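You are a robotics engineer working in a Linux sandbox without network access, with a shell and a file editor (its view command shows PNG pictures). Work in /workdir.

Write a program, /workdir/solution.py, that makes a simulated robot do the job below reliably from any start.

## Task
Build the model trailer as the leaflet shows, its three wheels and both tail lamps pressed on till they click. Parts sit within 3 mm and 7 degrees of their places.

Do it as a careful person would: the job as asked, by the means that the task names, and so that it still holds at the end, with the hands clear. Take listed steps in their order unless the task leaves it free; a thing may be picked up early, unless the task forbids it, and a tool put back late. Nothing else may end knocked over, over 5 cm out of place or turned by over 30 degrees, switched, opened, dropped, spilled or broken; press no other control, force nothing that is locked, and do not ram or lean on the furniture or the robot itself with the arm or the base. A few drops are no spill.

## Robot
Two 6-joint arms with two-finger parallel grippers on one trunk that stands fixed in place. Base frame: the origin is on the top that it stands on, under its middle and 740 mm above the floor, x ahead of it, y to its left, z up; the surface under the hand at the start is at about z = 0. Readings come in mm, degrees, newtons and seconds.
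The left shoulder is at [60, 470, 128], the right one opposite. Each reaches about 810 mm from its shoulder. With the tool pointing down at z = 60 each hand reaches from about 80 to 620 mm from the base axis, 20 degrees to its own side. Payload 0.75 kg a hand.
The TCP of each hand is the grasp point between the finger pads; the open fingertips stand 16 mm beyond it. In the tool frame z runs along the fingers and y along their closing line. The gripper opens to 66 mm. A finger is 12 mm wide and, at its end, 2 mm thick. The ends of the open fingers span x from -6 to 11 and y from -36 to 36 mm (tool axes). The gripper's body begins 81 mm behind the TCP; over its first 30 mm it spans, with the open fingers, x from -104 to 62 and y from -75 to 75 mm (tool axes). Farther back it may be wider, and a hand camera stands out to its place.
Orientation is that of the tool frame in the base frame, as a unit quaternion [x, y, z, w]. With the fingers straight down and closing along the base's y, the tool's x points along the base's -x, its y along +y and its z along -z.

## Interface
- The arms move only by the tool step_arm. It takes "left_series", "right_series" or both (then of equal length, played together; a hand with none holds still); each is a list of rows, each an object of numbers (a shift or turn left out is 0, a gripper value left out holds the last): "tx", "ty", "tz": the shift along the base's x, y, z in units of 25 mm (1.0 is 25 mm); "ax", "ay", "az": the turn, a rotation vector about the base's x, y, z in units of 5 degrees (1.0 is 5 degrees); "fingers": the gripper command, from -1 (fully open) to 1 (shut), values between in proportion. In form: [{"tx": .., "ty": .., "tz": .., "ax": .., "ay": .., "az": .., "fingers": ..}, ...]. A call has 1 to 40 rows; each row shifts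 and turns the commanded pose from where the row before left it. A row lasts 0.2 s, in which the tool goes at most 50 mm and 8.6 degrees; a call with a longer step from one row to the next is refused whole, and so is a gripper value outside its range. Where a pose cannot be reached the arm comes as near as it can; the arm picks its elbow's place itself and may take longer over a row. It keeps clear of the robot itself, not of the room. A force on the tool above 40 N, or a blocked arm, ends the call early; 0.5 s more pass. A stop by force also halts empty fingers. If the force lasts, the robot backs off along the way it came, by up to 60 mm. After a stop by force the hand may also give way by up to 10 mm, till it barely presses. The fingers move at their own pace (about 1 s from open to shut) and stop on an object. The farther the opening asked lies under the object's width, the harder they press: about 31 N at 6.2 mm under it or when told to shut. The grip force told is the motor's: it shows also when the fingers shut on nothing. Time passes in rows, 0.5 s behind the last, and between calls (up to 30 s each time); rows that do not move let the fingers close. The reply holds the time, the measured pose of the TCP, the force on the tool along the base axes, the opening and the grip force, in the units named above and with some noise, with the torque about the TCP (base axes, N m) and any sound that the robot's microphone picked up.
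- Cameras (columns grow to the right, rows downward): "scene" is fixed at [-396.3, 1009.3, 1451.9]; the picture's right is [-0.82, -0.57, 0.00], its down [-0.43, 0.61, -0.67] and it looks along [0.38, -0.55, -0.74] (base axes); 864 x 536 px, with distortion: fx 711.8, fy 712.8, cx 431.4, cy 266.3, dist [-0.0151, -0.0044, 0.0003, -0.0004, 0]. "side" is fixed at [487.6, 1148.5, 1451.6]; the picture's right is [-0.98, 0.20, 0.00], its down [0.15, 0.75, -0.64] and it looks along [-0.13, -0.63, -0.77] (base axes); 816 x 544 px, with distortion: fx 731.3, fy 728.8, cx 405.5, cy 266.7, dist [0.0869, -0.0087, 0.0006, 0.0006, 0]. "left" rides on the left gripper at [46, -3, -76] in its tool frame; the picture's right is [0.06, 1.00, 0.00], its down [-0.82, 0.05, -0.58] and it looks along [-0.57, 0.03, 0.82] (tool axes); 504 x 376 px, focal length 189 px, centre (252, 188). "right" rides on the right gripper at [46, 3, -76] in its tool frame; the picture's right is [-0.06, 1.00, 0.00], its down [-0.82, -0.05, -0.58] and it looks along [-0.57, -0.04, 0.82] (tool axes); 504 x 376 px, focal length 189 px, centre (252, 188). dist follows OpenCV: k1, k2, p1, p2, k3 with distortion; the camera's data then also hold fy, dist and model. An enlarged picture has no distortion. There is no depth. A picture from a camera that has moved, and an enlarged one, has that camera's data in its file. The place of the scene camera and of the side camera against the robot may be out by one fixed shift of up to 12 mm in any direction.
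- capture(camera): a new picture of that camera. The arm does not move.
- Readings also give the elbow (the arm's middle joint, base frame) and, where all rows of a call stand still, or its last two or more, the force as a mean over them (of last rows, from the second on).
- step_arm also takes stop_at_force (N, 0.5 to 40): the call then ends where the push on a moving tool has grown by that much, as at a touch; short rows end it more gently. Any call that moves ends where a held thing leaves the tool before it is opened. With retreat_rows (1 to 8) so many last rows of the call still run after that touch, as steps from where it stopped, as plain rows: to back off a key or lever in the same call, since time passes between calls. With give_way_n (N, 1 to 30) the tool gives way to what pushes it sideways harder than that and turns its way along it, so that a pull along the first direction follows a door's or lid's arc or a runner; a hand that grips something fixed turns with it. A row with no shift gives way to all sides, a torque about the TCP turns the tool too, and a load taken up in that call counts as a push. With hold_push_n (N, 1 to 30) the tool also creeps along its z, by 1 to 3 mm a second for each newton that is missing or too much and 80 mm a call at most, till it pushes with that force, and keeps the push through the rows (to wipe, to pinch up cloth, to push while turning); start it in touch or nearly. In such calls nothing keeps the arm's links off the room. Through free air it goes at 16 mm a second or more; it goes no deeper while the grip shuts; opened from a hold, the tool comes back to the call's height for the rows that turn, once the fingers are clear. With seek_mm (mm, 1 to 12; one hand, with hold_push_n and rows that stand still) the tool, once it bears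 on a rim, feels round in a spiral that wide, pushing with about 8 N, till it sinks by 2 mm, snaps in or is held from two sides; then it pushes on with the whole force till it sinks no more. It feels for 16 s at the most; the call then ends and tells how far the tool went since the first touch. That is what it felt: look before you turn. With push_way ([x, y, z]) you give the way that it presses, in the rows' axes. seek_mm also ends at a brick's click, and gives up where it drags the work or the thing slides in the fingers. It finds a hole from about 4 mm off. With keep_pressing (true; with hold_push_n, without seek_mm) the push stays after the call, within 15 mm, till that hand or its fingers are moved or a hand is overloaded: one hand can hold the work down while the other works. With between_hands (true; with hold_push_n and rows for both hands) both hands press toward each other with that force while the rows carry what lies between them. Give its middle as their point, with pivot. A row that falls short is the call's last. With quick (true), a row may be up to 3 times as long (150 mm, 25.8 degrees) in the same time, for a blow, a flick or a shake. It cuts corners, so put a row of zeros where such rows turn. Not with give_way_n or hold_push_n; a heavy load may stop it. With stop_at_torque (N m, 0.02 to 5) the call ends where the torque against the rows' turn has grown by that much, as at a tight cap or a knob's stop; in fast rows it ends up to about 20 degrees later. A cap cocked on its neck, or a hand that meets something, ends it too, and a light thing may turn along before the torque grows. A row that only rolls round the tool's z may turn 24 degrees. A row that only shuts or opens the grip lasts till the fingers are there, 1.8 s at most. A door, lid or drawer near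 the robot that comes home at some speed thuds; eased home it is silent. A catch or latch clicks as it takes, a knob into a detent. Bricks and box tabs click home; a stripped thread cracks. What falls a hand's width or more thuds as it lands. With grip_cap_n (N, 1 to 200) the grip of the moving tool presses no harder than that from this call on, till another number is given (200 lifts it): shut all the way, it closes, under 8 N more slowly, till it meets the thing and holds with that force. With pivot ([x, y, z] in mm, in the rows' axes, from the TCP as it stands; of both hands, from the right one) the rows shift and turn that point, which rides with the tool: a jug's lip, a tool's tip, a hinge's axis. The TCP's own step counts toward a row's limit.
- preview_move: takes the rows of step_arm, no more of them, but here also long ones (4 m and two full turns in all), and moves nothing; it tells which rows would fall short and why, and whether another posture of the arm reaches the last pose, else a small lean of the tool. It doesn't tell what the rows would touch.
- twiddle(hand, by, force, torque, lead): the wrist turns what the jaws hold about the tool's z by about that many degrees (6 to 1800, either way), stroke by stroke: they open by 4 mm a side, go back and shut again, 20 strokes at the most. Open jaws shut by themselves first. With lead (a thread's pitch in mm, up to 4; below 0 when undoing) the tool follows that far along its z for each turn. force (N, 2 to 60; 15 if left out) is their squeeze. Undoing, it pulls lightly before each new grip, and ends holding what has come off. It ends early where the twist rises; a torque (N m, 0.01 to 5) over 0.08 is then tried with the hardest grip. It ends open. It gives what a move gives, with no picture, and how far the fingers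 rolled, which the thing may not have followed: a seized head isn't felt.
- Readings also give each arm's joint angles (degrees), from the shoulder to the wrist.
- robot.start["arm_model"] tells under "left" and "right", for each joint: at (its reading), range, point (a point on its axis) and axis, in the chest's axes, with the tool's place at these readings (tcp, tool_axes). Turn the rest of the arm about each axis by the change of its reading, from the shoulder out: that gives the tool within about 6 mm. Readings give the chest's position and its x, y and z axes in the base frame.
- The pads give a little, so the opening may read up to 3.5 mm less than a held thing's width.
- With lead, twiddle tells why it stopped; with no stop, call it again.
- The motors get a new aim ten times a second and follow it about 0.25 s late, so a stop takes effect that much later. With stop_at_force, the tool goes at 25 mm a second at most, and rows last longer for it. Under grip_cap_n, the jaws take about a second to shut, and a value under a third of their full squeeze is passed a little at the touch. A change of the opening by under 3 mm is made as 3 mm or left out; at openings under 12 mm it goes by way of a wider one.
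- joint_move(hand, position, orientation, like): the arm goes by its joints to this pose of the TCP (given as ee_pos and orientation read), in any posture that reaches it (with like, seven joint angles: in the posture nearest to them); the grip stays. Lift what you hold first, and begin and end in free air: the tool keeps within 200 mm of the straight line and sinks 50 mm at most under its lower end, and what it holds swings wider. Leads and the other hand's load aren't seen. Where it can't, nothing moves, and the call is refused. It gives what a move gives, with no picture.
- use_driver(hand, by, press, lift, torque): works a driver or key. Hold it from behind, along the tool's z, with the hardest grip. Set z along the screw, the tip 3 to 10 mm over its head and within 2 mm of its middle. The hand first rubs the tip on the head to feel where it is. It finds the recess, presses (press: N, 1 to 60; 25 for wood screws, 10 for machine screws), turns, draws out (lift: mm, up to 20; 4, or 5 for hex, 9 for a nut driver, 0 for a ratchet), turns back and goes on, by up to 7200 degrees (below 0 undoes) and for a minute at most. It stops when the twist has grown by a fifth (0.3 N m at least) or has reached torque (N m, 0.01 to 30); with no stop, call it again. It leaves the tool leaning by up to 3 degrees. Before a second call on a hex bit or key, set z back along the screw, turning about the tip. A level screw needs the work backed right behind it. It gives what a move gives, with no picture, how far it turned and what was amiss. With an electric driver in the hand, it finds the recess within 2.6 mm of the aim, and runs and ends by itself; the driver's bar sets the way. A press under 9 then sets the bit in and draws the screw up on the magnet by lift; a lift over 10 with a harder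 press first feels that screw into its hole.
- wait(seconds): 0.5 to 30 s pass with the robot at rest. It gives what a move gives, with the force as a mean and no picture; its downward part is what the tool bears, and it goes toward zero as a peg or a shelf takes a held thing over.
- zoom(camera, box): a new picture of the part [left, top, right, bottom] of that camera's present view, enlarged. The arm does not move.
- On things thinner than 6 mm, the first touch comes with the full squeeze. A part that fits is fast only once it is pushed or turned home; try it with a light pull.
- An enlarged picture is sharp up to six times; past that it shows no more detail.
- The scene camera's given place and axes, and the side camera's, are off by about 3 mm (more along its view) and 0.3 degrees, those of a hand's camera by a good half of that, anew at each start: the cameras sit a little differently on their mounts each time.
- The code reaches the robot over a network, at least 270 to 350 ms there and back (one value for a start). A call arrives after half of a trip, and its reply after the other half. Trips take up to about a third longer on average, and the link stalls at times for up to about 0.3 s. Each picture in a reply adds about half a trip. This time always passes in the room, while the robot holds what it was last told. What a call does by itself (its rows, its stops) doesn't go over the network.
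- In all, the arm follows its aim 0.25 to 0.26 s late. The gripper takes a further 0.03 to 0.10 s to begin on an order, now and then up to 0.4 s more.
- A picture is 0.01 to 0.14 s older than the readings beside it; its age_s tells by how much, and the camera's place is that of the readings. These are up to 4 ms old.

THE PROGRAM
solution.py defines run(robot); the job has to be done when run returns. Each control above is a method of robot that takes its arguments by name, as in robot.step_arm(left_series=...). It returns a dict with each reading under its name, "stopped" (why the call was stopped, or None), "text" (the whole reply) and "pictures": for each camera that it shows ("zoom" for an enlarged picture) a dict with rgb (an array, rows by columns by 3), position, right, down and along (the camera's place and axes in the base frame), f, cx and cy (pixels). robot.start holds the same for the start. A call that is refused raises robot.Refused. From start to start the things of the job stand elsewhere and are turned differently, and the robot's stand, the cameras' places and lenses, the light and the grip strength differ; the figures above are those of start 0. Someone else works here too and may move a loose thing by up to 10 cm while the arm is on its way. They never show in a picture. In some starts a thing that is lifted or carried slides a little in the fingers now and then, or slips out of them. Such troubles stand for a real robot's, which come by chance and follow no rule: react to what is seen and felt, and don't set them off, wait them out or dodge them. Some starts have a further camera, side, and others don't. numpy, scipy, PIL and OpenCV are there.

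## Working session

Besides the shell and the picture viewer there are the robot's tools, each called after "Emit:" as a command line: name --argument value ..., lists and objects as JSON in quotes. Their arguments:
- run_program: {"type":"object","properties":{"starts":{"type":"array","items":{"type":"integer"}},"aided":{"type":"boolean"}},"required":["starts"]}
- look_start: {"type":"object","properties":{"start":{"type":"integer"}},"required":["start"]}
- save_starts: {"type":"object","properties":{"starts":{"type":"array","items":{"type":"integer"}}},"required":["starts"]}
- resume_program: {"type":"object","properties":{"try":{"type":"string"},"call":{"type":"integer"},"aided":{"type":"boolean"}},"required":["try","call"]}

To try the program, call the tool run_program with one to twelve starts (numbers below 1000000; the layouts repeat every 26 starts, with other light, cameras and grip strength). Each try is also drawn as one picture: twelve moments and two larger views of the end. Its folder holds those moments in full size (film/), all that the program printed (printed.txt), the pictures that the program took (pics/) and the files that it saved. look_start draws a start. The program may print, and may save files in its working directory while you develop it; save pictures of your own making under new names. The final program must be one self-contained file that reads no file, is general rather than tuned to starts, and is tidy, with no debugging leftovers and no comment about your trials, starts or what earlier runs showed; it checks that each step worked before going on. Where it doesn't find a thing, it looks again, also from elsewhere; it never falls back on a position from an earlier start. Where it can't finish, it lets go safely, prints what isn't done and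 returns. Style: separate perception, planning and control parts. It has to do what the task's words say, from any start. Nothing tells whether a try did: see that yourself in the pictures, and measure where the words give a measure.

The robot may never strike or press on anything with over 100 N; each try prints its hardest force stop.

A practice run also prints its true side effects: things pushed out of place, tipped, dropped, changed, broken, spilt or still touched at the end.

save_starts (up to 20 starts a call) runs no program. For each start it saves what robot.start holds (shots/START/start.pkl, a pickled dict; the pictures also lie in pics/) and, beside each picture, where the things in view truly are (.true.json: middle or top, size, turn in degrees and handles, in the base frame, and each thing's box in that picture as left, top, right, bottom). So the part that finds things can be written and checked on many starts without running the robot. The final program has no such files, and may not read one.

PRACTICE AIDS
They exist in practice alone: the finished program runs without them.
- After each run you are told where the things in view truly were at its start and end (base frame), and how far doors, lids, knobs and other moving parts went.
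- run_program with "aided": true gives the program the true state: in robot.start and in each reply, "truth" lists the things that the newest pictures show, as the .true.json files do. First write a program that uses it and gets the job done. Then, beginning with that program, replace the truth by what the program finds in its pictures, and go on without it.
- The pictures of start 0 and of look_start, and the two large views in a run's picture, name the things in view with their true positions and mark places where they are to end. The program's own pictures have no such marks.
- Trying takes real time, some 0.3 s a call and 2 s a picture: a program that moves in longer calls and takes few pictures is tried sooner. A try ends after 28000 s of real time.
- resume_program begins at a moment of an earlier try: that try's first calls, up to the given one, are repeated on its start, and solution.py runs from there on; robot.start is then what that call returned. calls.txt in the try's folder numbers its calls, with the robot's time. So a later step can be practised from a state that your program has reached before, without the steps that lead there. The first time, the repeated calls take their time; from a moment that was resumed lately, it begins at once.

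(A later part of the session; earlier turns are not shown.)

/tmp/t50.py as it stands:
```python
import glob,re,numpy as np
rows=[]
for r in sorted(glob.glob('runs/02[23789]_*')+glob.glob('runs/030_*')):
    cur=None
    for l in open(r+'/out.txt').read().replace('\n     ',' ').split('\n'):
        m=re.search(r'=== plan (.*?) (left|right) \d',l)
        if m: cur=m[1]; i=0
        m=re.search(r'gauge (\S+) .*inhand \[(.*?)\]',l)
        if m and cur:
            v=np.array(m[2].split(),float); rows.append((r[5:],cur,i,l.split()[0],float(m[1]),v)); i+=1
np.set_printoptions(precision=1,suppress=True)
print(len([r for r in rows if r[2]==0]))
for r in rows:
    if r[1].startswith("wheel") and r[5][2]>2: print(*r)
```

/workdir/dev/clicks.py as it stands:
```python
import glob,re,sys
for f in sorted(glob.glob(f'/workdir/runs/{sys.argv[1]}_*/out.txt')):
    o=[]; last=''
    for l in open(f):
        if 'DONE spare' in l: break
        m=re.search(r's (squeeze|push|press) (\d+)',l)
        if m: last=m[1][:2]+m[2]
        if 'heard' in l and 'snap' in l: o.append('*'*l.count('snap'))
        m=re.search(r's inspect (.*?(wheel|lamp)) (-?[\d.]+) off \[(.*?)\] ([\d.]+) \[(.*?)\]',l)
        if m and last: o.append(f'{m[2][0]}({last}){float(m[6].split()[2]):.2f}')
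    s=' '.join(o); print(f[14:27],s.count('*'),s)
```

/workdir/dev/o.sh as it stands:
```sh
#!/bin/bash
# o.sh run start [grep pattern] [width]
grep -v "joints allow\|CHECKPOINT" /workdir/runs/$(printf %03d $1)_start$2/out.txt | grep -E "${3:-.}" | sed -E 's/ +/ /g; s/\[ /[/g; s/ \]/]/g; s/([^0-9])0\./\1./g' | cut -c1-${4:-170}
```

Emit:
run_program --starts '[157,167,171,172,173,174,175,185,190,191,193,196]'

```text
start 157: the program ran to its end; ended at 1627 s after 976 calls; force stops 0; side effects: none; picture: runs/032_start157/film.png
truly, at the start (base frame, mm): trailer chassis middle [249.0, -19.0, 46.0], turned 26.0 degrees; trailer mudguard middle [460.0, 433.0, 13.0], turned -93.0 degrees; long side board middle [370.0, 350.0, 22.0], turned -90.0 degrees; short end board middle [370.0, 224.0, 22.0], turned -90.0 degrees; jerry can middle [239.0, -230.0, 26.0], turned -93.0 degrees; trailer mudguard middle [145.0, 342.0, 9.0], turned -100.0 degrees; long side board middle [430.0, 350.0, 22.0], turned -90.0 degrees; short end board middle [430.0, 224.0, 22.0], turned -90.0 degrees; jerry can middle [166.0, -214.0, 20.0], turned -110.0 degrees; model gas bottle middle [145.0, -304.0, 19.0], turned 40.0 degrees; model tool chest middle [302.0, -264.0, 18.0], turned -93.0 degrees; roof rack middle [408.0, -340.0, 21.0], turned -93.0 degrees; roof tent case middle [295.0, -383.0, 16.0], turned -93.0 degrees; trailer wheel middle [235.0, 393.0, 32.0], turned -90.0 degrees; trailer wheel middle [235.0, 308.0, 32.0], turned -90.0 degrees; trailer wheel middle [235.0, 223.0, 32.0], turned -90.0 degrees
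truly, at the end (base frame, mm): trailer chassis middle [304.0, 24.0, 46.0], turned -179.0 degrees; trailer mudguard middle [238.0, 87.0, 53.0], turned -179.0 degrees; long side board middle [246.0, 66.0, 62.0], turned 1.0 degrees; short end board middle [322.0, 24.0, 62.0], turned -89.0 degrees; jerry can middle [346.0, 55.0, 66.0], turned 2.0 degrees; trailer mudguard middle [240.0, -42.0, 53.0], turned -179.0 degrees; long side board middle [247.0, -20.0, 62.0], turned 1.0 degrees; short end board middle [172.0, 22.0, 62.0], turned -89.0 degrees; jerry can middle [346.0, -6.0, 66.0], turned -179.0 degrees; model gas bottle middle [346.0, 24.0, 65.0], turned -49.0 degrees; model tool chest middle [247.0, 23.0, 58.0], turned 1.0 degrees; roof rack middle [246.0, 23.0, 85.0], turned 1.0 degrees; roof tent case middle [246.0, 22.0, 96.0], turned -179.0 degrees; trailer wheel middle [391.0, 25.0, 51.0], turned 84.0 degrees; trailer wheel middle [240.0, -36.0, 27.0], turned 1.0 degrees; trailer wheel middle [238.0, 82.0, 27.0], turned -179.0 degrees
The trailer is built.

start 167: the program ran to its end; ended at 1718 s after 1030 calls; force stops 0; side effects: none; picture: runs/032_start167/film.png
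truly, at the start (base frame, mm): trailer chassis middle [337.0, -55.0, 46.0], turned 125.0 degrees; trailer mudguard middle [350.0, 322.0, 15.0], turned -90.0 degrees; long side board middle [420.0, 300.0, 22.0], turned -90.0 degrees; short end board middle [420.0, 174.0, 22.0], turned -90.0 degrees; jerry can middle [195.0, -347.0, 20.0], turned -178.0 degrees; trailer mudguard middle [186.0, 242.0, 9.0], turned 157.0 degrees; long side board middle [480.0, 300.0, 22.0], turned -90.0 degrees; short end board middle [480.0, 174.0, 22.0], turned -90.0 degrees; jerry can middle [272.0, -331.0, 26.0], turned -91.0 degrees; model gas bottle middle [271.0, -383.0, 25.0], turned -91.0 degrees; model tool chest middle [338.0, -312.0, 18.0], turned -91.0 degrees; roof rack middle [446.0, -384.0, 21.0], turned -91.0 degrees; roof tent case middle [336.0, -432.0, 16.0], turned -91.0 degrees; trailer wheel middle [285.0, 343.0, 32.0], turned -90.0 degrees; trailer wheel middle [285.0, 258.0, 32.0], turned -90.0 degrees; trailer wheel middle [285.0, 173.0, 32.0], turned -90.0 degrees
truly, at the end (base frame, mm): trailer chassis middle [301.0, 20.0, 46.0], turned 180.0 degrees; trailer mudguard middle [236.0, -45.0, 53.0], turned 0.0 degrees; long side board middle [244.0, 63.0, 62.0], turned 0.0 degrees; short end board middle [319.0, 19.0, 62.0], turned -90.0 degrees; jerry can middle [342.0, -11.0, 66.0], turned 180.0 degrees; trailer mudguard middle [237.0, 84.0, 53.0], turned 180.0 degrees; long side board middle [244.0, -24.0, 62.0], turned 0.0 degrees; short end board middle [169.0, 21.0, 62.0], turned -90.0 degrees; jerry can middle [343.0, 50.0, 66.0], turned 0.0 degrees; model gas bottle middle [343.0, 19.0, 65.0], turned -46.0 degrees; model tool chest middle [244.0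, 19.0, 58.0], turned 0.0 degrees; roof rack middle [244.0, 20.0, 85.0], turned 0.0 degrees; roof tent case middle [245.0, 21.0, 96.0], turned 180.0 degrees; trailer wheel middle [388.0, 19.0, 51.0], turned -22.0 degrees; trailer wheel middle [236.0, -39.0, 27.0], turned 0.0 degrees; trailer wheel middle [236.0, 79.0, 27.0], turned 180.0 degrees
The trailer is built.

start 171: the program ran to its end; ended at 1954 s after 1145 calls; force stops 0; side effects: none; picture: runs/032_start171/film.png
truly, at the start (base frame, mm): trailer chassis middle [255.0, -53.0, 46.0], turned 9.0 degrees; trailer mudguard middle [250.0, 372.0, 15.0], turned -90.0 degrees; long side board middle [320.0, 350.0, 22.0], turned -90.0 degrees; short end board middle [320.0, 224.0, 22.0], turned -90.0 degrees; jerry can middle [187.0, -228.0, 26.0], turned -93.0 degrees; trailer mudguard middle [112.0, 316.0, 13.0], turned 133.0 degrees; long side board middle [380.0, 350.0, 22.0], turned -90.0 degrees; short end board middle [380.0, 224.0, 22.0], turned -90.0 degrees; jerry can middle [184.0, -278.0, 26.0], turned -93.0 degrees; model gas bottle middle [181.0, -330.0, 25.0], turned -93.0 degrees; model tool chest middle [250.0, -262.0, 18.0], turned -93.0 degrees; roof rack middle [356.0, -338.0, 21.0], turned -93.0 degrees; roof tent case middle [243.0, -382.0, 16.0], turned -93.0 degrees; trailer wheel middle [185.0, 393.0, 32.0], turned -90.0 degrees; trailer wheel middle [185.0, 308.0, 32.0], turned -90.0 degrees; trailer wheel middle [185.0, 223.0, 32.0], turned -90.0 degrees
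truly, at the end (base frame, mm): trailer chassis middle [304.0, 21.0, 46.0], turned 179.0 degrees; trailer mudguard middle [240.0, 86.0, 53.0], turned -1.0 degrees; long side board middle [247.0, -21.0, 62.0], turned -1.0 degrees; short end board middle [322.0, 20.0, 62.0], turned -91.0 degrees; jerry can middle [346.0, 51.0, 66.0], turned -1.0 degrees; trailer mudguard middle [238.0, -42.0, 53.0], turned -1.0 degrees; long side board middle [248.0, 65.0, 62.0], turned -1.0 degrees; short end board middle [172.0, 24.0, 62.0], turned -91.0 degrees; jerry can middle [346.0, -10.0, 66.0], turned 179.0 degrees; model gas bottle middle [346.0, 20.0, 65.0], turned -139.0 degrees; model tool chest middle [247.0, 21.0, 58.0], turned -1.0 degrees; roof rack middle [247.0, 21.0, 85.0], turned -1.0 degrees; roof tent case middle [246.0, 21.0, 96.0], turned 179.0 degrees; trailer wheel middle [391.0, 19.0, 51.0], turned -3.0 degrees; trailer wheel middle [238.0, -37.0, 27.0], turned -1.0 degrees; trailer wheel middle [240.0, 81.0, 27.0], turned 179.0 degrees
Trying again: the robot stopped: out of reach.
Trying again: the long board lies otherwise than it seemed.
Trying again: the long board lies otherwise than it seemed.
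The trailer is built.

start 172: the program ran to its end; ended at 1805 s after 1035 calls; force stops 0; side effects: none; picture: runs/032_start172/film.png
truly, at the start (base frame, mm): trailer chassis middle [303.0, 35.0, 46.0], turned -162.0 degrees; trailer mudguard middle [300.0, 372.0, 15.0], turned -90.0 degrees; long side board middle [370.0, 350.0, 22.0], turned -90.0 degrees; short end board middle [370.0, 224.0, 22.0], turned -90.0 degrees; jerry can middle [219.0, -205.0, 26.0], turned -21.0 degrees; trailer mudguard middle [300.0, 248.0, 15.0], turned -90.0 degrees; long side board middle [430.0, 350.0, 22.0], turned -90.0 degrees; short end board middle [430.0, 224.0, 22.0], turned -90.0 degrees; jerry can middle [149.0, -285.0, 20.0], turned -180.0 degrees; model gas bottle middle [220.0, -332.0, 25.0], turned -90.0 degrees; model tool chest middle [285.0, -260.0, 18.0], turned -90.0 degrees; roof rack middle [395.0, -330.0, 21.0], turned -90.0 degrees; roof tent case middle [285.0, -380.0, 16.0], turned -90.0 degrees; trailer wheel middle [236.0, 393.0, 32.0], turned -90.0 degrees; trailer wheel middle [236.0, 308.0, 32.0], turned -90.0 degrees; trailer wheel middle [236.0, 223.0, 32.0], turned -90.0 degrees
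truly, at the end (base frame, mm): trailer chassis middle [297.0, 28.0, 46.0], turned 180.0 degrees; trailer mudguard middle [232.0, -36.0, 53.0], turned 0.0 degrees; long side board middle [241.0, 71.0, 62.0], turned 0.0 degrees; short end board middle [316.0, 28.0, 62.0], turned -90.0 degrees; jerry can middle [340.0, 58.0, 66.0], turned 0.0 degrees; trailer mudguard middle [233.0, 92.0, 53.0], turned 0.0 degrees; long side board middle [240.0, -15.0, 62.0], turned 0.0 degrees; short end board middle [165.0, 28.0, 62.0], turned -90.0 degrees; jerry can middle [339.0, -3.0, 66.0], turned -180.0 degrees; model gas bottle middle [339.0, 27.0, 65.0], turned -74.0 degrees; model tool chest middle [241.0, 28.0, 58.0], turned 0.0 degrees; roof rack middle [240.0, 28.0, 85.0], turned 0.0 degrees; roof tent case middle [241.0, 28.0, 96.0], turned 180.0 degrees; trailer wheel middle [384.0, 27.0, 51.0], turned 113.0 degrees; trailer wheel middle [232.0, -31.0, 27.0], turned 0.0 degrees; trailer wheel middle [233.0, 87.0, 27.0], turned 180.0 degrees
The trailer is built.

start 173: the program ran to its end; ended at 1751 s after 1044 calls; force stops 0; side effects: none; picture: runs/032_start173/film.png
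truly, at the start (base frame, mm): trailer chassis middle [231.0, 31.0, 46.0], turned -27.0 degrees; trailer mudguard middle [350.0, 372.0, 15.0], turned -90.0 degrees; long side board middle [420.0, 350.0, 22.0], turned -90.0 degrees; short end board middle [420.0, 224.0, 22.0], turned -90.0 degrees; jerry can middle [270.0, -230.0, 26.0], turned -90.0 degrees; trailer mudguard middle [225.0, 295.0, 13.0], turned -80.0 degrees; long side board middle [480.0, 350.0, 22.0], turned -90.0 degrees; short end board middle [480.0, 224.0, 22.0], turned -90.0 degrees; jerry can middle [193.0, -261.0, 20.0], turned 8.0 degrees; model gas bottle middle [270.0, -332.0, 25.0], turned -90.0 degrees; model tool chest middle [335.0, -260.0, 18.0], turned -90.0 degrees; roof rack middle [445.0, -330.0, 21.0], turned -90.0 degrees; roof tent case middle [335.0, -380.0, 16.0], turned -90.0 degrees; trailer wheel middle [285.0, 393.0, 32.0], turned -90.0 degrees; trailer wheel middle [285.0, 308.0, 32.0], turned -90.0 degrees; trailer wheel middle [285.0, 223.0, 32.0], turned -90.0 degrees
truly, at the end (base frame, mm): trailer chassis middle [300.0, 15.0, 46.0], turned 179.0 degrees; trailer mudguard middle [236.0, 79.0, 53.0], turned 0.0 degrees; long side board middle [243.0, 59.0, 62.0], turned -1.0 degrees; short end board middle [319.0, 15.0, 62.0], turned -91.0 degrees; jerry can middle [342.0, 45.0, 66.0], turned 0.0 degrees; trailer mudguard middle [234.0, -48.0, 53.0], turned -1.0 degrees; long side board middle [243.0, -28.0, 62.0], turned 0.0 degrees; short end board middle [168.0, 16.0, 62.0], turned -90.0 degrees; jerry can middle [342.0, -16.0, 66.0], turned 0.0 degrees; model gas bottle middle [342.0, 14.0, 65.0], turned -60.0 degrees; model tool chest middle [244.0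, 15.0, 58.0], turned -1.0 degrees; roof rack middle [243.0, 15.0, 85.0], turned -1.0 degrees; roof tent case middle [243.0, 14.0, 96.0], turned 179.0 degrees; trailer wheel middle [236.0, 74.0, 27.0], turned 179.0 degrees; trailer wheel middle [387.0, 14.0, 51.0], turned -30.0 degrees; trailer wheel middle [235.0, -44.0, 27.0], turned -1.0 degrees
The trailer is built.

start 174: the program ran to its end; ended at 1836 s after 1102 calls; force stops 0; side effects: none; picture: runs/032_start174/film.png
truly, at the start (base frame, mm): trailer chassis middle [251.0, -2.0, 46.0], turned -32.0 degrees; trailer mudguard middle [300.0, 372.0, 15.0], turned -90.0 degrees; long side board middle [370.0, 350.0, 22.0], turned -90.0 degrees; short end board middle [370.0, 224.0, 22.0], turned -90.0 degrees; jerry can middle [246.0, -216.0, 26.0], turned -96.0 degrees; trailer mudguard middle [300.0, 248.0, 15.0], turned -90.0 degrees; long side board middle [430.0, 350.0, 22.0], turned -90.0 degrees; short end board middle [430.0, 224.0, 22.0], turned -90.0 degrees; jerry can middle [241.0, -266.0, 26.0], turned -96.0 degrees; model gas bottle middle [235.0, -318.0, 25.0], turned -96.0 degrees; model tool chest middle [308.0, -253.0, 18.0], turned -96.0 degrees; roof rack middle [410.0, -334.0, 21.0], turned -96.0 degrees; roof tent case middle [295.0, -372.0, 16.0], turned -96.0 degrees; trailer wheel middle [236.0, 393.0, 32.0], turned -90.0 degrees; trailer wheel middle [236.0, 308.0, 32.0], turned -90.0 degrees; trailer wheel middle [236.0, 223.0, 32.0], turned -90.0 degrees
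truly, at the end (base frame, mm): trailer chassis middle [303.0, 19.0, 46.0], turned -180.0 degrees; trailer mudguard middle [239.0, -45.0, 53.0], turned 0.0 degrees; long side board middle [246.0, 62.0, 62.0], turned 0.0 degrees; short end board middle [321.0, 19.0, 62.0], turned -90.0 degrees; jerry can middle [345.0, 50.0, 66.0], turned 1.0 degrees; trailer mudguard middle [239.0, 84.0, 53.0], turned 0.0 degrees; long side board middle [246.0, -23.0, 62.0], turned 0.0 degrees; short end board middle [171.0, 20.0, 62.0], turned -90.0 degrees; jerry can middle [346.0, -11.0, 66.0], turned -179.0 degrees; model gas bottle middle [345.0, 19.0, 65.0], turned -65.0 degrees; model tool chest middle [246.0, 19.0, 58.0], turned 0.0 degrees; roof rack middle [247.0, 19.0, 85.0], turned 0.0 degrees; roof tent case middle [246.0, 19.0, 96.0], turned -180.0 degrees; trailer wheel middle [390.0, 19.0, 51.0], turned 129.0 degrees; trailer wheel middle [238.0, 78.0, 27.0], turned -180.0 degrees; tail lamp middle [157.0, 55.0, 53.0], turned -1.0 degrees
Trying again: the rear end board has missed its seat.
The trailer is built.

start 175: the program ran to its end; ended at 1942 s after 1072 calls; force stops 0; side effects: none; picture: runs/032_start175/film.png
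truly, at the start (base frame, mm): trailer chassis middle [310.0, -1.0, 46.0], turned -124.0 degrees; trailer mudguard middle [300.0, 372.0, 15.0], turned -90.0 degrees; long side board middle [370.0, 350.0, 22.0], turned -90.0 degrees; short end board middle [370.0, 224.0, 22.0], turned -90.0 degrees; jerry can middle [267.0, -210.0, 26.0], turned 141.0 degrees; trailer mudguard middle [300.0, 248.0, 15.0], turned -90.0 degrees; long side board middle [430.0, 350.0, 22.0], turned -90.0 degrees; short end board middle [430.0, 224.0, 22.0], turned -90.0 degrees; jerry can middle [224.0, -287.0, 26.0], turned -86.0 degrees; model gas bottle middle [150.0, -238.0, 19.0], turned -136.0 degrees; model tool chest middle [287.0, -262.0, 18.0], turned -86.0 degrees; roof rack middle [402.0, -324.0, 21.0], turned -86.0 degrees; roof tent case middle [295.0, -382.0, 16.0], turned -86.0 degrees; trailer wheel middle [236.0, 393.0, 32.0], turned -90.0 degrees; trailer wheel middle [236.0, 308.0, 32.0], turned -90.0 degrees; trailer wheel middle [236.0, 223.0, 32.0], turned -90.0 degrees
truly, at the end (base frame, mm): trailer chassis middle [300.0, 26.0, 46.0], turned -179.0 degrees; trailer mudguard middle [238.0, -39.0, 53.0], turned 1.0 degrees; long side board middle [242.0, 68.0, 62.0], turned 1.0 degrees; short end board middle [318.0, 27.0, 62.0], turned -89.0 degrees; jerry can middle [342.0, 57.0, 66.0], turned -178.0 degrees; trailer mudguard middle [234.0, 89.0, 53.0], turned 1.0 degrees; long side board middle [244.0, -18.0, 62.0], turned 1.0 degrees; short end board middle [169.0, 23.0, 62.0], turned -89.0 degrees; jerry can middle [343.0, -3.0, 66.0], turned -178.0 degrees; model gas bottle middle [343.0, 27.0, 65.0], turned -135.0 degrees; model tool chest middle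 [243.0, 24.0, 58.0], turned 1.0 degrees; roof rack middle [244.0, 24.0, 85.0], turned 1.0 degrees; roof tent case middle [243.0, 24.0, 96.0], turned -179.0 degrees; trailer wheel middle [387.0, 28.0, 51.0], turned -58.0 degrees; trailer wheel middle [234.0, 83.0, 27.0], turned -179.0 degrees; trailer wheel middle [237.0, -34.0, 27.0], turned 1.0 degrees
Trying again: the wheel is not where it was seen.
The trailer is built.

start 185: the program ran to its end; ended at 1853 s after 1110 calls; force stops 0; side effects: none; picture: runs/032_start185/film.png
truly, at the start (base frame, mm): trailer chassis middle [347.0, -31.0, 46.0], turned 33.0 degrees; trailer mudguard middle [350.0, 322.0, 15.0], turned -90.0 degrees; long side board middle [420.0, 300.0, 22.0], turned -90.0 degrees; short end board middle [420.0, 174.0, 22.0], turned -90.0 degrees; jerry can middle [266.0, -283.0, 26.0], turned -91.0 degrees; trailer mudguard middle [205.0, 283.0, 13.0], turned -156.0 degrees; long side board middle [480.0, 300.0, 22.0], turned -90.0 degrees; short end board middle [480.0, 174.0, 22.0], turned -90.0 degrees; jerry can middle [200.0, -277.0, 7.0], turned 100.0 degrees; model gas bottle middle [195.0, -307.0, 19.0], turned 84.0 degrees; model tool chest middle [331.0, -314.0, 18.0], turned -91.0 degrees; roof rack middle [439.0, -386.0, 21.0], turned -91.0 degrees; roof tent case middle [329.0, -434.0, 16.0], turned -91.0 degrees; trailer wheel middle [285.0, 343.0, 32.0], turned -90.0 degrees; trailer wheel middle [285.0, 258.0, 32.0], turned -90.0 degrees; trailer wheel middle [285.0, 173.0, 32.0], turned -90.0 degrees
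truly, at the end (base frame, mm): trailer chassis middle [305.0, 11.0, 46.0], turned -179.0 degrees; trailer mudguard middle [240.0, 75.0, 53.0], turned 1.0 degrees; long side board middle [248.0, 54.0, 62.0], turned 1.0 degrees; short end board middle [323.0, 11.0, 62.0], turned -89.0 degrees; jerry can middle [347.0, 42.0, 66.0], turned 2.0 degrees; trailer mudguard middle [242.0, -54.0, 53.0], turned -179.0 degrees; long side board middle [249.0, -33.0, 62.0], turned 1.0 degrees; short end board middle [174.0, 9.0, 62.0], turned -89.0 degrees; jerry can middle [348.0, -19.0, 66.0], turned 0.0 degrees; model gas bottle middle [348.0, 11.0, 65.0], turned 85.0 degrees; model tool chest middle [249.0, 10.0, 58.0], turned 1.0 degrees; roof rack middle [248.0, 10.0, 85.0], turned 1.0 degrees; roof tent case middle [248.0, 9.0, 96.0], turned -179.0 degrees; trailer wheel middle [240.0, 69.0, 27.0], turned -179.0 degrees; trailer wheel middle [392.0, 12.0, 51.0], turned -48.0 degrees; trailer wheel middle [241.0, -49.0, 27.0], turned 1.0 degrees
The trailer is built.

start 190: the program ran to its end; ended at 2148 s after 1203 calls; force stops 0; side effects: none; picture: runs/032_start190/film.png
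truly, at the start (base frame, mm): trailer chassis middle [243.0, -38.0, 46.0], turned 168.0 degrees; trailer mudguard middle [250.0, 322.0, 15.0], turned -90.0 degrees; long side board middle [320.0, 300.0, 22.0], turned -90.0 degrees; short end board middle [320.0, 174.0, 22.0], turned -90.0 degrees; jerry can middle [127.0, -268.0, 7.0], turned 31.0 degrees; trailer mudguard middle [113.0, 224.0, 13.0], turned 36.0 degrees; long side board middle [380.0, 300.0, 22.0], turned -90.0 degrees; short end board middle [380.0, 174.0, 22.0], turned -90.0 degrees; jerry can middle [105.0, -326.0, 20.0], turned 177.0 degrees; model gas bottle middle [190.0, -384.0, 25.0], turned -89.0 degrees; model tool chest middle [253.0, -311.0, 18.0], turned -89.0 degrees; roof rack middle [365.0, -379.0, 21.0], turned -89.0 degrees; roof tent case middle [256.0, -431.0, 16.0], turned -89.0 degrees; trailer wheel middle [186.0, 343.0, 32.0], turned -90.0 degrees; trailer wheel middle [186.0, 258.0, 32.0], turned -90.0 degrees; trailer wheel middle [186.0, 173.0, 32.0], turned -90.0 degrees
truly, at the end (base frame, mm): trailer chassis middle [308.0, 21.0, 46.0], turned 179.0 degrees; trailer mudguard middle [244.0, 86.0, 53.0], turned -1.0 degrees; long side board middle [252.0, 65.0, 62.0], turned -1.0 degrees; short end board middle [326.0, 21.0, 62.0], turned -91.0 degrees; jerry can middle [349.0, -10.0, 66.0], turned -2.0 degrees; trailer mudguard middle [242.0, -42.0, 53.0], turned 179.0 degrees; long side board middle [250.0, -21.0, 62.0], turned -1.0 degrees; short end board middle [176.0, 23.0, 62.0], turned -91.0 degrees; jerry can middle [350.0, 51.0, 66.0], turned 0.0 degrees; model gas bottle middle [350.0, 21.0, 65.0], turned -179.0 degrees; model tool chest middle [251.0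, 22.0, 58.0], turned -1.0 degrees; roof rack middle [250.0, 22.0, 85.0], turned -1.0 degrees; roof tent case middle [250.0, 23.0, 96.0], turned 179.0 degrees; trailer wheel middle [395.0, 20.0, 51.0], turned 131.0 degrees; trailer wheel middle [242.0, -37.0, 27.0], turned -1.0 degrees; trailer wheel middle [244.0, 81.0, 27.0], turned 179.0 degrees
Trying again: the robot stopped: stopped in row 27 (left hand): the held thing left the tool; the commanded pose is now the measured one.
Trying again: the jerry can lies otherwise than it seemed.
The trailer is built.

start 191: the program ran to its end; ended at 1697 s after 1048 calls; force stops 0; side effects: none; picture: runs/032_start191/film.png
truly, at the start (base frame, mm): trailer chassis middle [316.0, -42.0, 46.0], turned 89.0 degrees; trailer mudguard middle [350.0, 322.0, 15.0], turned -90.0 degrees; long side board middle [420.0, 300.0, 22.0], turned -90.0 degrees; short end board middle [420.0, 174.0, 22.0], turned -90.0 degrees; jerry can middle [191.0, -305.0, 20.0], turned -87.0 degrees; trailer mudguard middle [350.0, 198.0, 15.0], turned -90.0 degrees; long side board middle [480.0, 300.0, 22.0], turned -90.0 degrees; short end board middle [480.0, 174.0, 22.0], turned -90.0 degrees; jerry can middle [221.0, -264.0, 20.0], turned 30.0 degrees; model gas bottle middle [191.0, -379.0, 19.0], turned -59.0 degrees; model tool chest middle [361.0, -325.0, 18.0], turned -90.0 degrees; roof rack middle [472.0, -394.0, 21.0], turned -90.0 degrees; roof tent case middle [362.0, -445.0, 16.0], turned -90.0 degrees; trailer wheel middle [285.0, 343.0, 32.0], turned -90.0 degrees; trailer wheel middle [285.0, 258.0, 32.0], turned -90.0 degrees; trailer wheel middle [285.0, 173.0, 32.0], turned -90.0 degrees
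truly, at the end (base frame, mm): trailer chassis middle [305.0, 30.0, 46.0], turned 180.0 degrees; trailer mudguard middle [240.0, -34.0, 53.0], turned 0.0 degrees; long side board middle [249.0, 73.0, 62.0], turned 0.0 degrees; short end board middle [324.0, 29.0, 62.0], turned -90.0 degrees; jerry can middle [347.0, -2.0, 66.0], turned -180.0 degrees; trailer mudguard middle [241.0, 94.0, 53.0], turned 0.0 degrees; long side board middle [248.0, -13.0, 62.0], turned 0.0 degrees; short end board middle [174.0, 30.0, 62.0], turned -90.0 degrees; jerry can middle [348.0, 60.0, 66.0], turned 1.0 degrees; model gas bottle middle [348.0, 30.0, 65.0], turned 135.0 degrees; model tool chest middle [249.0, 30.0, 58.0], turned 0.0 degrees; roof rack middle [248.0, 30.0, 85.0], turned 0.0 degrees; roof tent case middle [248.0, 30.0, 96.0], turned 180.0 degrees; trailer wheel middle [241.0, 89.0, 27.0], turned 180.0 degrees; trailer wheel middle [392.0, 29.0, 51.0], turned -50.0 degrees; trailer wheel middle [240.0, -29.0, 27.0], turned 0.0 degrees
Trying again: the mudguard is not where it was seen.
The trailer is built.

start 193: the program ran to its end; ended at 1715 s after 1030 calls; force stops 0; side effects: none; picture: runs/032_start193/film.png
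truly, at the start (base frame, mm): trailer chassis middle [337.0, -55.0, 46.0], turned 125.0 degrees; trailer mudguard middle [350.0, 322.0, 15.0], turned -90.0 degrees; long side board middle [420.0, 300.0, 22.0], turned -90.0 degrees; short end board middle [420.0, 174.0, 22.0], turned -90.0 degrees; jerry can middle [195.0, -347.0, 20.0], turned -178.0 degrees; trailer mudguard middle [186.0, 242.0, 9.0], turned 157.0 degrees; long side board middle [480.0, 300.0, 22.0], turned -90.0 degrees; short end board middle [480.0, 174.0, 22.0], turned -90.0 degrees; jerry can middle [272.0, -332.0, 26.0], turned -91.0 degrees; model gas bottle middle [271.0, -384.0, 25.0], turned -91.0 degrees; model tool chest middle [337.0, -313.0, 18.0], turned -91.0 degrees; roof rack middle [446.0, -384.0, 21.0], turned -91.0 degrees; roof tent case middle [335.0, -433.0, 16.0], turned -91.0 degrees; trailer wheel middle [286.0, 343.0, 32.0], turned -90.0 degrees; trailer wheel middle [286.0, 258.0, 32.0], turned -90.0 degrees; trailer wheel middle [286.0, 173.0, 32.0], turned -90.0 degrees
truly, at the end (base frame, mm): trailer chassis middle [298.0, 23.0, 46.0], turned 179.0 degrees; trailer mudguard middle [233.0, -40.0, 53.0], turned -1.0 degrees; long side board middle [243.0, 67.0, 62.0], turned -1.0 degrees; short end board middle [317.0, 23.0, 62.0], turned -91.0 degrees; jerry can middle [340.0, -8.0, 66.0], turned 180.0 degrees; trailer mudguard middle [235.0, 88.0, 53.0], turned 179.0 degrees; long side board middle [241.0, -19.0, 62.0], turned -1.0 degrees; short end board middle [167.0, 26.0, 62.0], turned -91.0 degrees; jerry can middle [341.0, 52.0, 66.0], turned -1.0 degrees; model gas bottle middle [340.0, 22.0, 65.0], turned -32.0 degrees; model tool chest middle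 [241.0, 24.0, 58.0], turned -1.0 degrees; roof rack middle [241.0, 23.0, 85.0], turned -1.0 degrees; roof tent case middle [241.0, 24.0, 96.0], turned 179.0 degrees; trailer wheel middle [385.0, 21.0, 51.0], turned -21.0 degrees; trailer wheel middle [232.0, -35.0, 27.0], turned -1.0 degrees; trailer wheel middle [235.0, 83.0, 27.0], turned 179.0 degrees
The trailer is built.

start 196: the program ran to its end; ended at 1827 s after 1069 calls; force stops 0; side effects: none; picture: runs/032_start196/film.png
truly, at the start (base frame, mm): trailer chassis middle [228.0, -30.0, 46.0], turned -3.0 degrees; trailer mudguard middle [250.0, 372.0, 15.0], turned -90.0 degrees; long side board middle [320.0, 350.0, 22.0], turned -90.0 degrees; short end board middle [320.0, 224.0, 22.0], turned -90.0 degrees; jerry can middle [182.0, -226.0, 26.0], turned -91.0 degrees; trailer mudguard middle [100.0, 259.0, 12.0], turned 47.0 degrees; long side board middle [380.0, 350.0, 22.0], turned -90.0 degrees; short end board middle [380.0, 224.0, 22.0], turned -90.0 degrees; jerry can middle [116.0, -209.0, 20.0], turned -58.0 degrees; model gas bottle middle [181.0, -328.0, 25.0], turned -91.0 degrees; model tool chest middle [247.0, -257.0, 18.0], turned -91.0 degrees; roof rack middle [356.0, -328.0, 21.0], turned -91.0 degrees; roof tent case middle [245.0, -377.0, 16.0], turned -91.0 degrees; trailer wheel middle [185.0, 393.0, 32.0], turned -90.0 degrees; trailer wheel middle [185.0, 308.0, 32.0], turned -90.0 degrees; trailer wheel middle [185.0, 223.0, 32.0], turned -90.0 degrees
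truly, at the end (base frame, mm): trailer chassis middle [296.0, 20.0, 46.0], turned -180.0 degrees; trailer mudguard middle [231.0, 84.0, 53.0], turned 0.0 degrees; long side board middle [239.0, 64.0, 62.0], turned 0.0 degrees; short end board middle [314.0, 20.0, 62.0], turned -90.0 degrees; jerry can middle [338.0, 51.0, 66.0], turned 1.0 degrees; trailer mudguard middle [231.0, -44.0, 53.0], turned -180.0 degrees; long side board middle [239.0, -23.0, 62.0], turned 0.0 degrees; short end board middle [164.0, 20.0, 62.0], turned -90.0 degrees; jerry can middle [338.0, -10.0, 66.0], turned -179.0 degrees; model gas bottle middle [338.0, 21.0, 65.0], turned -135.0 degrees; model tool chest middle [239.0, 20.0, 58.0], turned 0.0 degrees; roof rack middle [239.0, 20.0, 85.0], turned 0.0 degrees; roof tent case middle [238.0, 19.0, 96.0], turned -180.0 degrees; trailer wheel middle [383.0, 21.0, 51.0], turned -120.0 degrees; trailer wheel middle [231.0, -39.0, 27.0], turned 0.0 degrees; trailer wheel middle [231.0, 79.0, 27.0], turned -180.0 degrees
The trailer is built.
```

```bash
cd /workdir; python dev/clicks.py 032 | cut -c1-100; for s in 171 174 190; do echo "--- $s"; dev/o.sh 32 $s "TROUBLE|plan|refit|fallen|ENTER|gauge|found" 150 | grep -B4 -A2 TROUBLE | cut -c1-150; done | head -70
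```

```text
032_start157/ 5 ** w(sq25)0.32 w(sq25)0.42 * l(pu18)0.08 * l(pu18)0.11 * w(pu26)0.17
032_start167/ 5 ** w(sq25)0.33 w(sq25)0.40 * l(pu26)0.08 * l(pu18)0.09 * w(pu26)0.50
032_start171/ 5 ** w(sq25)0.32 w(sq25)0.34 * l(pu18)0.13 * l(pu18)0.13 * w(pu26)0.57
032_start172/ 5 ** w(sq21)0.31 w(sq21)0.39 * l(pu18)0.14 * l(pu18)0.03 * w(pu26)0.19
032_start173/ 5 ** w(sq25)0.36 w(sq25)0.35 * l(pu26)0.15 * l(pu18)0.10 * w(pu26)0.46
032_start174/ 5 ** w(sq21)0.39 w(sq21)0.42 * l(pu18)0.07 * l(pu26)0.06 * w(pu26)-0.02
032_start175/ 5 ** w(sq25)0.30 w(sq25)0.42 * l(pu18)0.10 * l(pu18)0.03 * w(pu26)0.46
032_start185/ 5 * * w(sq25)0.29 w(sq25)0.40 * l(pu18)0.09 * l(pu18)0.20 * w(pu26)0.47
032_start190/ 5 ** w(sq25)0.30 w(sq25)0.49 * l(pu18)0.08 * l(pu18)0.07 * w(pu26)0.31
032_start191/ 5 ** w(sq29)0.34 w(sq29)0.37 * l(pu18)0.17 * l(pu18)0.04 * w(pu26)0.48
032_start193/ 5 ** w(sq25)0.37 w(sq25)0.37 * l(pu26)0.10 * l(pu18)0.09 * w(pu26)0.52
032_start196/ 5 * * w(sq25)0.34 w(sq25)0.41 * l(pu26)0.06 * l(pu18)0.09 * w(pu26)0.46
--- 171
#348 653s gauge .95 off [-.07 -.35 -.12 .13 .08 .21] inhand [-.13 .01 -.02 .05 -.14 .1] [.91 .82] moved [-.17 .64 .09] cams [-.77 -.3 -.36 -.04] [ov10
#357 664s === plan tail lamp left tail lamp right 32.25 18 [-.26 . -.97] [86. 40. 62. -15. 77. -90.]
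#360 686s refit tail lamp .96 [-1.21 -1.14 -.1 -. -. -.25] bottom 5.88 [ov109]
#363 690s refit tail lamp .87 [.66 .18 1.8 -.81 -.59 .45] bottom 7.53 [ov110]
#365 695s TROUBLE the robot stopped: out of reach 
#376 719s === plan tail lamp left tail lamp right 26.41 18 [-.26 . -.97] [86. 40. 62. -15. 77. -90.]
#378 733s refit tail lamp .99 [-.16 -.1 -1.57 .34 -1.14 -.43] bottom 5.82 [ov112]
--
#762 1388s gauge 1.02 off [.17 .09 1.61 .34 .01 .] inhand [.03 -.04 -.04 -.01 -.02 -.01] [.84 .85] moved [-.04 -.01 -.01] cams [-.89 -.07 .5 .2] [ov18
#767 1393s gauge 1.04 off [-.02 .11 .62 .22 .03 -.] inhand [.06 .02 -.15 .03 -.11 .02] [.84 .85] moved [-.25 .17 .14] cams [-1.06 .42 .73 -.02] [ov187
#776 1403s === plan long board left side board left 38.21 4 [. . -1.] [-65. 21. 89. . 68. -62.]
#779 1417s refit long board .89 [-4.01 13.46 12.68 1.66 15.5 .13] bottom 10.23 [ov189]
#779 1417s TROUBLE the long board lies otherwise than it seemed 
#790 1439s === plan long board left side board left 38.18 4 [. . -1.] [-65. 21. 89. . 68. -62.]
#792 1445s refit long board .81 [.54 -.06 -.43 -.02 -.02 .25] bottom 6.15 [ov191]
--
#827 1492s ENTER left side board 0 sunk 4.38 [-.06 -.38 .03]
#833 1500s gauge .64 off [-.26 .31 .21 -.21 -.06 .07] inhand [-.07 -.03 . -.07 .12 -.02] [.95 .89] moved [.03 .07 -.02] cams [-.83 -.2 .13 -.07] [ov19
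#842 1512s === plan long board right side board left 37.84 4 [. . -1.] [-69. 37. 63. . 79. -66.]
#845 1526s refit long board .80 [3.89 -14.1 -5.45 -1.68 -15.52 .14] bottom 7.16 [ov201]
#845 1526s TROUBLE the long board lies otherwise than it seemed 
#856 1548s === plan long board right side board left 38.17 4 [. . -1.] [-69. 37. 63. . 79. -66.]
#858 1553s refit long board .85 [-1.49 5.27 5.23 -3.43 3.91 .54] bottom 8.28 [ov203]
--- 174
#921 1566s gauge .81 off [-.6 .12 33.9 .14 -3.09 -.09] inhand [-.45 .18 1. -.09 -3.03 .11] [.9 .92] moved [.1 .14 .02] cams [-.97 -.23 .36 -.04] [ov21
#926 1575s gauge .74 off [-.36 .09 26.45 .02 .24 -.] inhand [.48 -.1 -.8 -.13 2.49 -.15] [.89 .92] moved [-.42 -.16 .02] cams [-.57 .32 .38 .01] [ov21
#926 1575s ENTER rear end board 0 sunk 5.55 [-.42 -.16 .02]
#932 1583s gauge .78 off [3.27 .3 -2.71 .57 -5.46 -.68] inhand [-3.77 .54 2.73 -.48 -5.37 .66] [.88 .91] moved [.19 .29 -.11] cams [-.67 -.06 .18 .01]
#934 1588s TROUBLE the rear end board has missed its seat 
#951 1620s gauge .74 off [-5.9 1.41 49.92 -.42 4.83 1.] inhand [3.47 -.24 -2.46 .22 4.89 -.74] [.91 .92] moved [.19 -.32 -.04] cams [-.14 -.3 .5 .06] 
#956 1626s gauge .69 off [-2.98 -.66 36.16 -.88 3.9 .35] inhand [2.09 -.7 -2.46 .91 3.58 -.21] [.93 .92] moved [.06 .21 .01] cams [-.59 -.01 .38 .04] 
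--- 190
#174 371s ENTER left wheel 1 sunk 7.13 [.1 -.6 -.05]
#182 382s === plan wheel right wheel left 35.47 20 [-1. . .] [-70. 44. 54. -1. 81. -71.]
#185 397s refit wheel 1.00 [.27 -2.02 1.18 -. -.55 -.06] bottom 7.22 [ov79]
#188 401s refit wheel .89 [-.26 .91 .02 . .48 -.25] bottom 7.31 [ov80]
#195 421s TROUBLE the robot stopped: stopped in row 27 (left hand): the held thing left the tool; the commanded pose is now the measured one 
#210 452s found wheel 1.11 [233.96 -65.28 15.84] [. . -1.] [ov82]
#210 452s === plan wheel None right 32.38 52.40 [.71 . .71] [79. 22. 113. -45. 68. -43.]
--
#680 1266s ENTER gas bottle 0 sunk 5.40 [.35 -.04 -.07]
#686 1273s gauge 1.01 off [.2 .35 .32 -.15 .15 .] inhand [.09 .06 .03 -.04 -.03 -.01] [.88 .9] moved [.1 -.1 -.04] cams [-.61 .4 -.19 .05] [ov175]
#695 1283s === plan jerry can None right 29.36 29 [-.71 . -.71] [49. 41. 79. 14. 101. 18.]
#697 1309s refit jerry can 1.04 [-1.95 -1.98 -2.75 10.24 2.19 -.69] bottom .55 [ov177]
#697 1309s TROUBLE the jerry can lies otherwise than it seemed 
#709 1338s === plan jerry can None right 38.70 29 [-.99 . .13] [52. 14. 115. 10. 50. 78.]
#711 1372s refit jerry can .83 [-.01 -.03 .42 .74 -.27 -.13] bottom .53 [ov179]
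```

```bash
cd /workdir; sed -e "s#glob.glob('runs/02\[23789\]_\*')+glob.glob('runs/030_\*')#glob.glob('runs/032_*')#" -e 's/r\[1\].startswith("wheel") and r\[5\]\[2\]>2/r[5][2]>2.5/' /tmp/t50.py > /tmp/t54.py; python /tmp/t54.py; for r in 029 030 032; do echo $r; cat runs/${r}_*/out.txt | grep ENTER | sed -E 's/.*ENTER (left |right |front |rear )?//; s/ sunk.*//' | awk '{k=$NF; $NF=""; n[$0]++; if(k==0) f[$0]++} END{for(x in n) printf "%s%d/%d; ",x,n[x],f[x]; print ""}'; done
```

```text
204
032_start157 wheel left wheel 0 #124 1.03 [-0.1  0.2  8.  -0.2 -0.   0.1]
032_start157 mudguard left mudguard 0 #248 0.93 [0.1 0.1 2.5 0.3 0.1 0.1]
032_start157 jerry can left jerry can 1 #500 1.02 [ 1.  -0.1  3.9  0.2 -0.4  0.2]
032_start157 roof rack roof rack 0 #880 0.95 [ 0.1  0.1  6.8  0.  -0.   0. ]
032_start167 long board left side board 0 #732 0.9 [ 0.2 -0.6  2.8  0.7 -0.  -0.2]
032_start171 long board right side board 0 #873 0.87 [-8.2 -0.   5.8  0.8  3.6 -0.1]
032_start174 short board rear end board 3 #932 0.78 [-3.8  0.5  2.7 -0.5 -5.4  0.7]
032_start175 wheel spare wheel 0 #719 0.95 [-2.8  0.2  6.4  0.4 -1.4 -0.4]
032_start175 roof rack roof rack 0 #981 0.94 [-0.1  0.1  4.2 -0.1  0.8  0.1]
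032_start185 wheel left wheel 0 #145 1.02 [-3.9  0.   9.5  0.2  0.   0.1]
032_start185 jerry can left jerry can 0 #566 1.01 [ 0.9 -0.3  5.9  0.3  0.3  0.5]
032_start185 long board right side board 0 #867 0.47 [-5.2 -0.1  7.7  0.2 -0.   0. ]
032_start190 long board left side board 0 #903 0.92 [-0.1 -0.2  4.2  0.4  0.5 -0. ]
032_start190 short board front end board 0 #1002 0.87 [-0.1 -0.1  3.8  0.2 -0.3 -0.1]
032_start190 roof rack roof rack 0 #1107 0.88 [-0.3 -0.2  6.5 -0.3  0.5  0.3]
032_start191 long board left side board 0 #753 0.91 [-1.6 -0.4  4.   0.4  0.2 -0.1]
032_start191 short board rear end board 0 #894 0.75 [-0.2 -0.4  3.9  0.5 -0.7  0.1]
029
tent case 12/11; roof rack 11/11; wheel 40/24; spare wheel 14/12; end board 22/22; jerry can 28/24; tail lamp 32/24; mudguard 25/24; side board 23/23; gas bottle 14/12; tool chest 15/12; 
030
tent case 13/11; roof rack 11/11; wheel 33/24; spare wheel 15/11; end board 23/22; jerry can 26/24; tail lamp 26/24; mudguard 25/24; side board 22/22; gas bottle 14/12; tool chest 14/12; 
032
tent case 15/12; roof rack 14/12; wheel 45/24; spare wheel 15/12; end board 27/25; jerry can 25/24; tail lamp 29/24; mudguard 25/24; side board 26/24; gas bottle 13/12; tool chest 14/12; 
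```

```bash
cd /workdir; dev/o.sh 32 174 "gauge|inspect rear" 400 | sed -E 's/\] moved.*\[ov/] [ov/' | awk '{n=substr($1,2)+0} n>905 && n<990' | cut -c1-150; dev/o.sh 32 171 "found long|refit long|gripped" 150 | grep -A1 long | cut -c1-120; cat runs/032_*/out.txt | grep -E "ENTER (left|right) wheel" | awk '{print $6}' | sort | uniq -c | tr -s ' \n' ' '
```

```text
#916 1560s gauge .79 off [-1.91 .93 48.04 -.41 .62 .07] inhand [.06 -.04 .15 .34 .4 .13] [.9 .92] [ov212]
#921 1566s gauge .81 off [-.6 .12 33.9 .14 -3.09 -.09] inhand [-.45 .18 1. -.09 -3.03 .11] [.9 .92] [ov213]
#926 1575s gauge .74 off [-.36 .09 26.45 .02 .24 -.] inhand [.48 -.1 -.8 -.13 2.49 -.15] [.89 .92] [ov214]
#932 1583s gauge .78 off [3.27 .3 -2.71 .57 -5.46 -.68] inhand [-3.77 .54 2.73 -.48 -5.37 .66] [.88 .91] [ov215]
#951 1620s gauge .74 off [-5.9 1.41 49.92 -.42 4.83 1.] inhand [3.47 -.24 -2.46 .22 4.89 -.74] [.91 .92] [ov218]
#956 1626s gauge .69 off [-2.98 -.66 36.16 -.88 3.9 .35] inhand [2.09 -.7 -2.46 .91 3.58 -.21] [.93 .92] [ov219]
#961 1632s gauge .68 off [.99 .11 31.32 .78 -2.19 -.27] inhand [-1.71 .61 1.62 -.97 -2.36 .27] [.91 .94] [ov220]
#966 1637s gauge .61 off [.18 -.17 31.2 .46 -1.88 -.1] inhand [-.03 -.1 .24 .14 .07 .09] [.92 .94] [ov221]
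#971 1647s gauge .65 off [1.27 .53 26.54 .74 -3.08 -.18] inhand [-1.09 .16 .72 -.13 -1.67 -.06] [.91 .93] [ov222]
#977 1656s gauge .61 off [-.07 .02 .34 -.02 -.05 .18] inhand [.85 -.12 -.74 .14 -.02 .07] [.91 .93] [ov223]
#986 1668s inspect rear end board .59 off [-.31 -.12 .3 -.02 -.13 .21] .68 [-.36 -.19 .28 -.13 -.1 .27] [.91 .92] [ov224]
#77 172s found long board .83 [376.48 351.25 22.6] [. -. 1.] [ov41]
#119 265s found long board .74 [317.21 351.2 16.01] [-. -. 1.] [ov61]
#127 287s gripped chassis 50.80 [-.73 .98 .65 .23 . -.45]
--
#779 1417s refit long board .89 [-4.01 13.46 12.68 1.66 15.5 .13] bottom 10.23 [ov189]
#792 1445s refit long board .81 [.54 -.06 -.43 -.02 -.02 .25] bottom 6.15 [ov191]
#795 1449s refit long board .82 [-.33 -.04 1.35 .03 -.05 .07] bottom 7.49 [ov192]
#798 1455s gripped 2.80 4 miss [.82 -.52 .47] [.32 -.73 .79]
#845 1526s refit long board .80 [3.89 -14.1 -5.45 -1.68 -15.52 .14] bottom 7.16 [ov201]
#858 1553s refit long board .85 [-1.49 5.27 5.23 -3.43 3.91 .54] bottom 8.28 [ov203]
#861 1557s refit long board .78 [-.62 2.09 . -. -. -.51] bottom 8.28 [ov204]
#864 1564s gripped 2.80 4 miss [1.47 -1.6 1.18] [.37 1.31 -1.07]
 24 0 14 1 4 2 1 3 1 4 1 5 
```

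```bash
cd /workdir && ls src dev && grep -n "entered" src/*.py | head -20
```

```text
dev:
__pycache__
clicks.py
drift.py
dv.py
ent.py
f.sh
final.py
g.pkl
hooks.py
jl.py
lib0.py
meas.py
mk.sh
mon.sh
names.py
near.py
o.sh
plansim.py
pm.py
show.py
sub.py
truth.py
view.py
x_full.py

src:
00_head.py
05_kin.py
10_shape.py
12_models.py
14_parts.py
20_vision.py
25_calib.py
28_detect.py
30_eyes.py
34_routes.py
36_grasps.py
40_control.py
50_handling.py
60_job.py
src/30_eyes.py:224:    def gauge(self, arm, seat, entered=False):
src/30_eyes.py:236:        if entered:
src/36_grasps.py:31:    def has_entered(self, T):
src/50_handling.py:339:            if seat.has_entered(held_pose(arm, chassis)):
src/50_handling.py:347:    """Pushes the part that has entered its seat down till it sits or clicks; gives the chassis.
src/50_handling.py:354:        chassis = scene.gauge(arm, seat, entered=not seat.click)
src/50_handling.py:358:    if not seat.has_entered(held_pose(arm, chassis)) and arm.rig.clicks == clicks:
```

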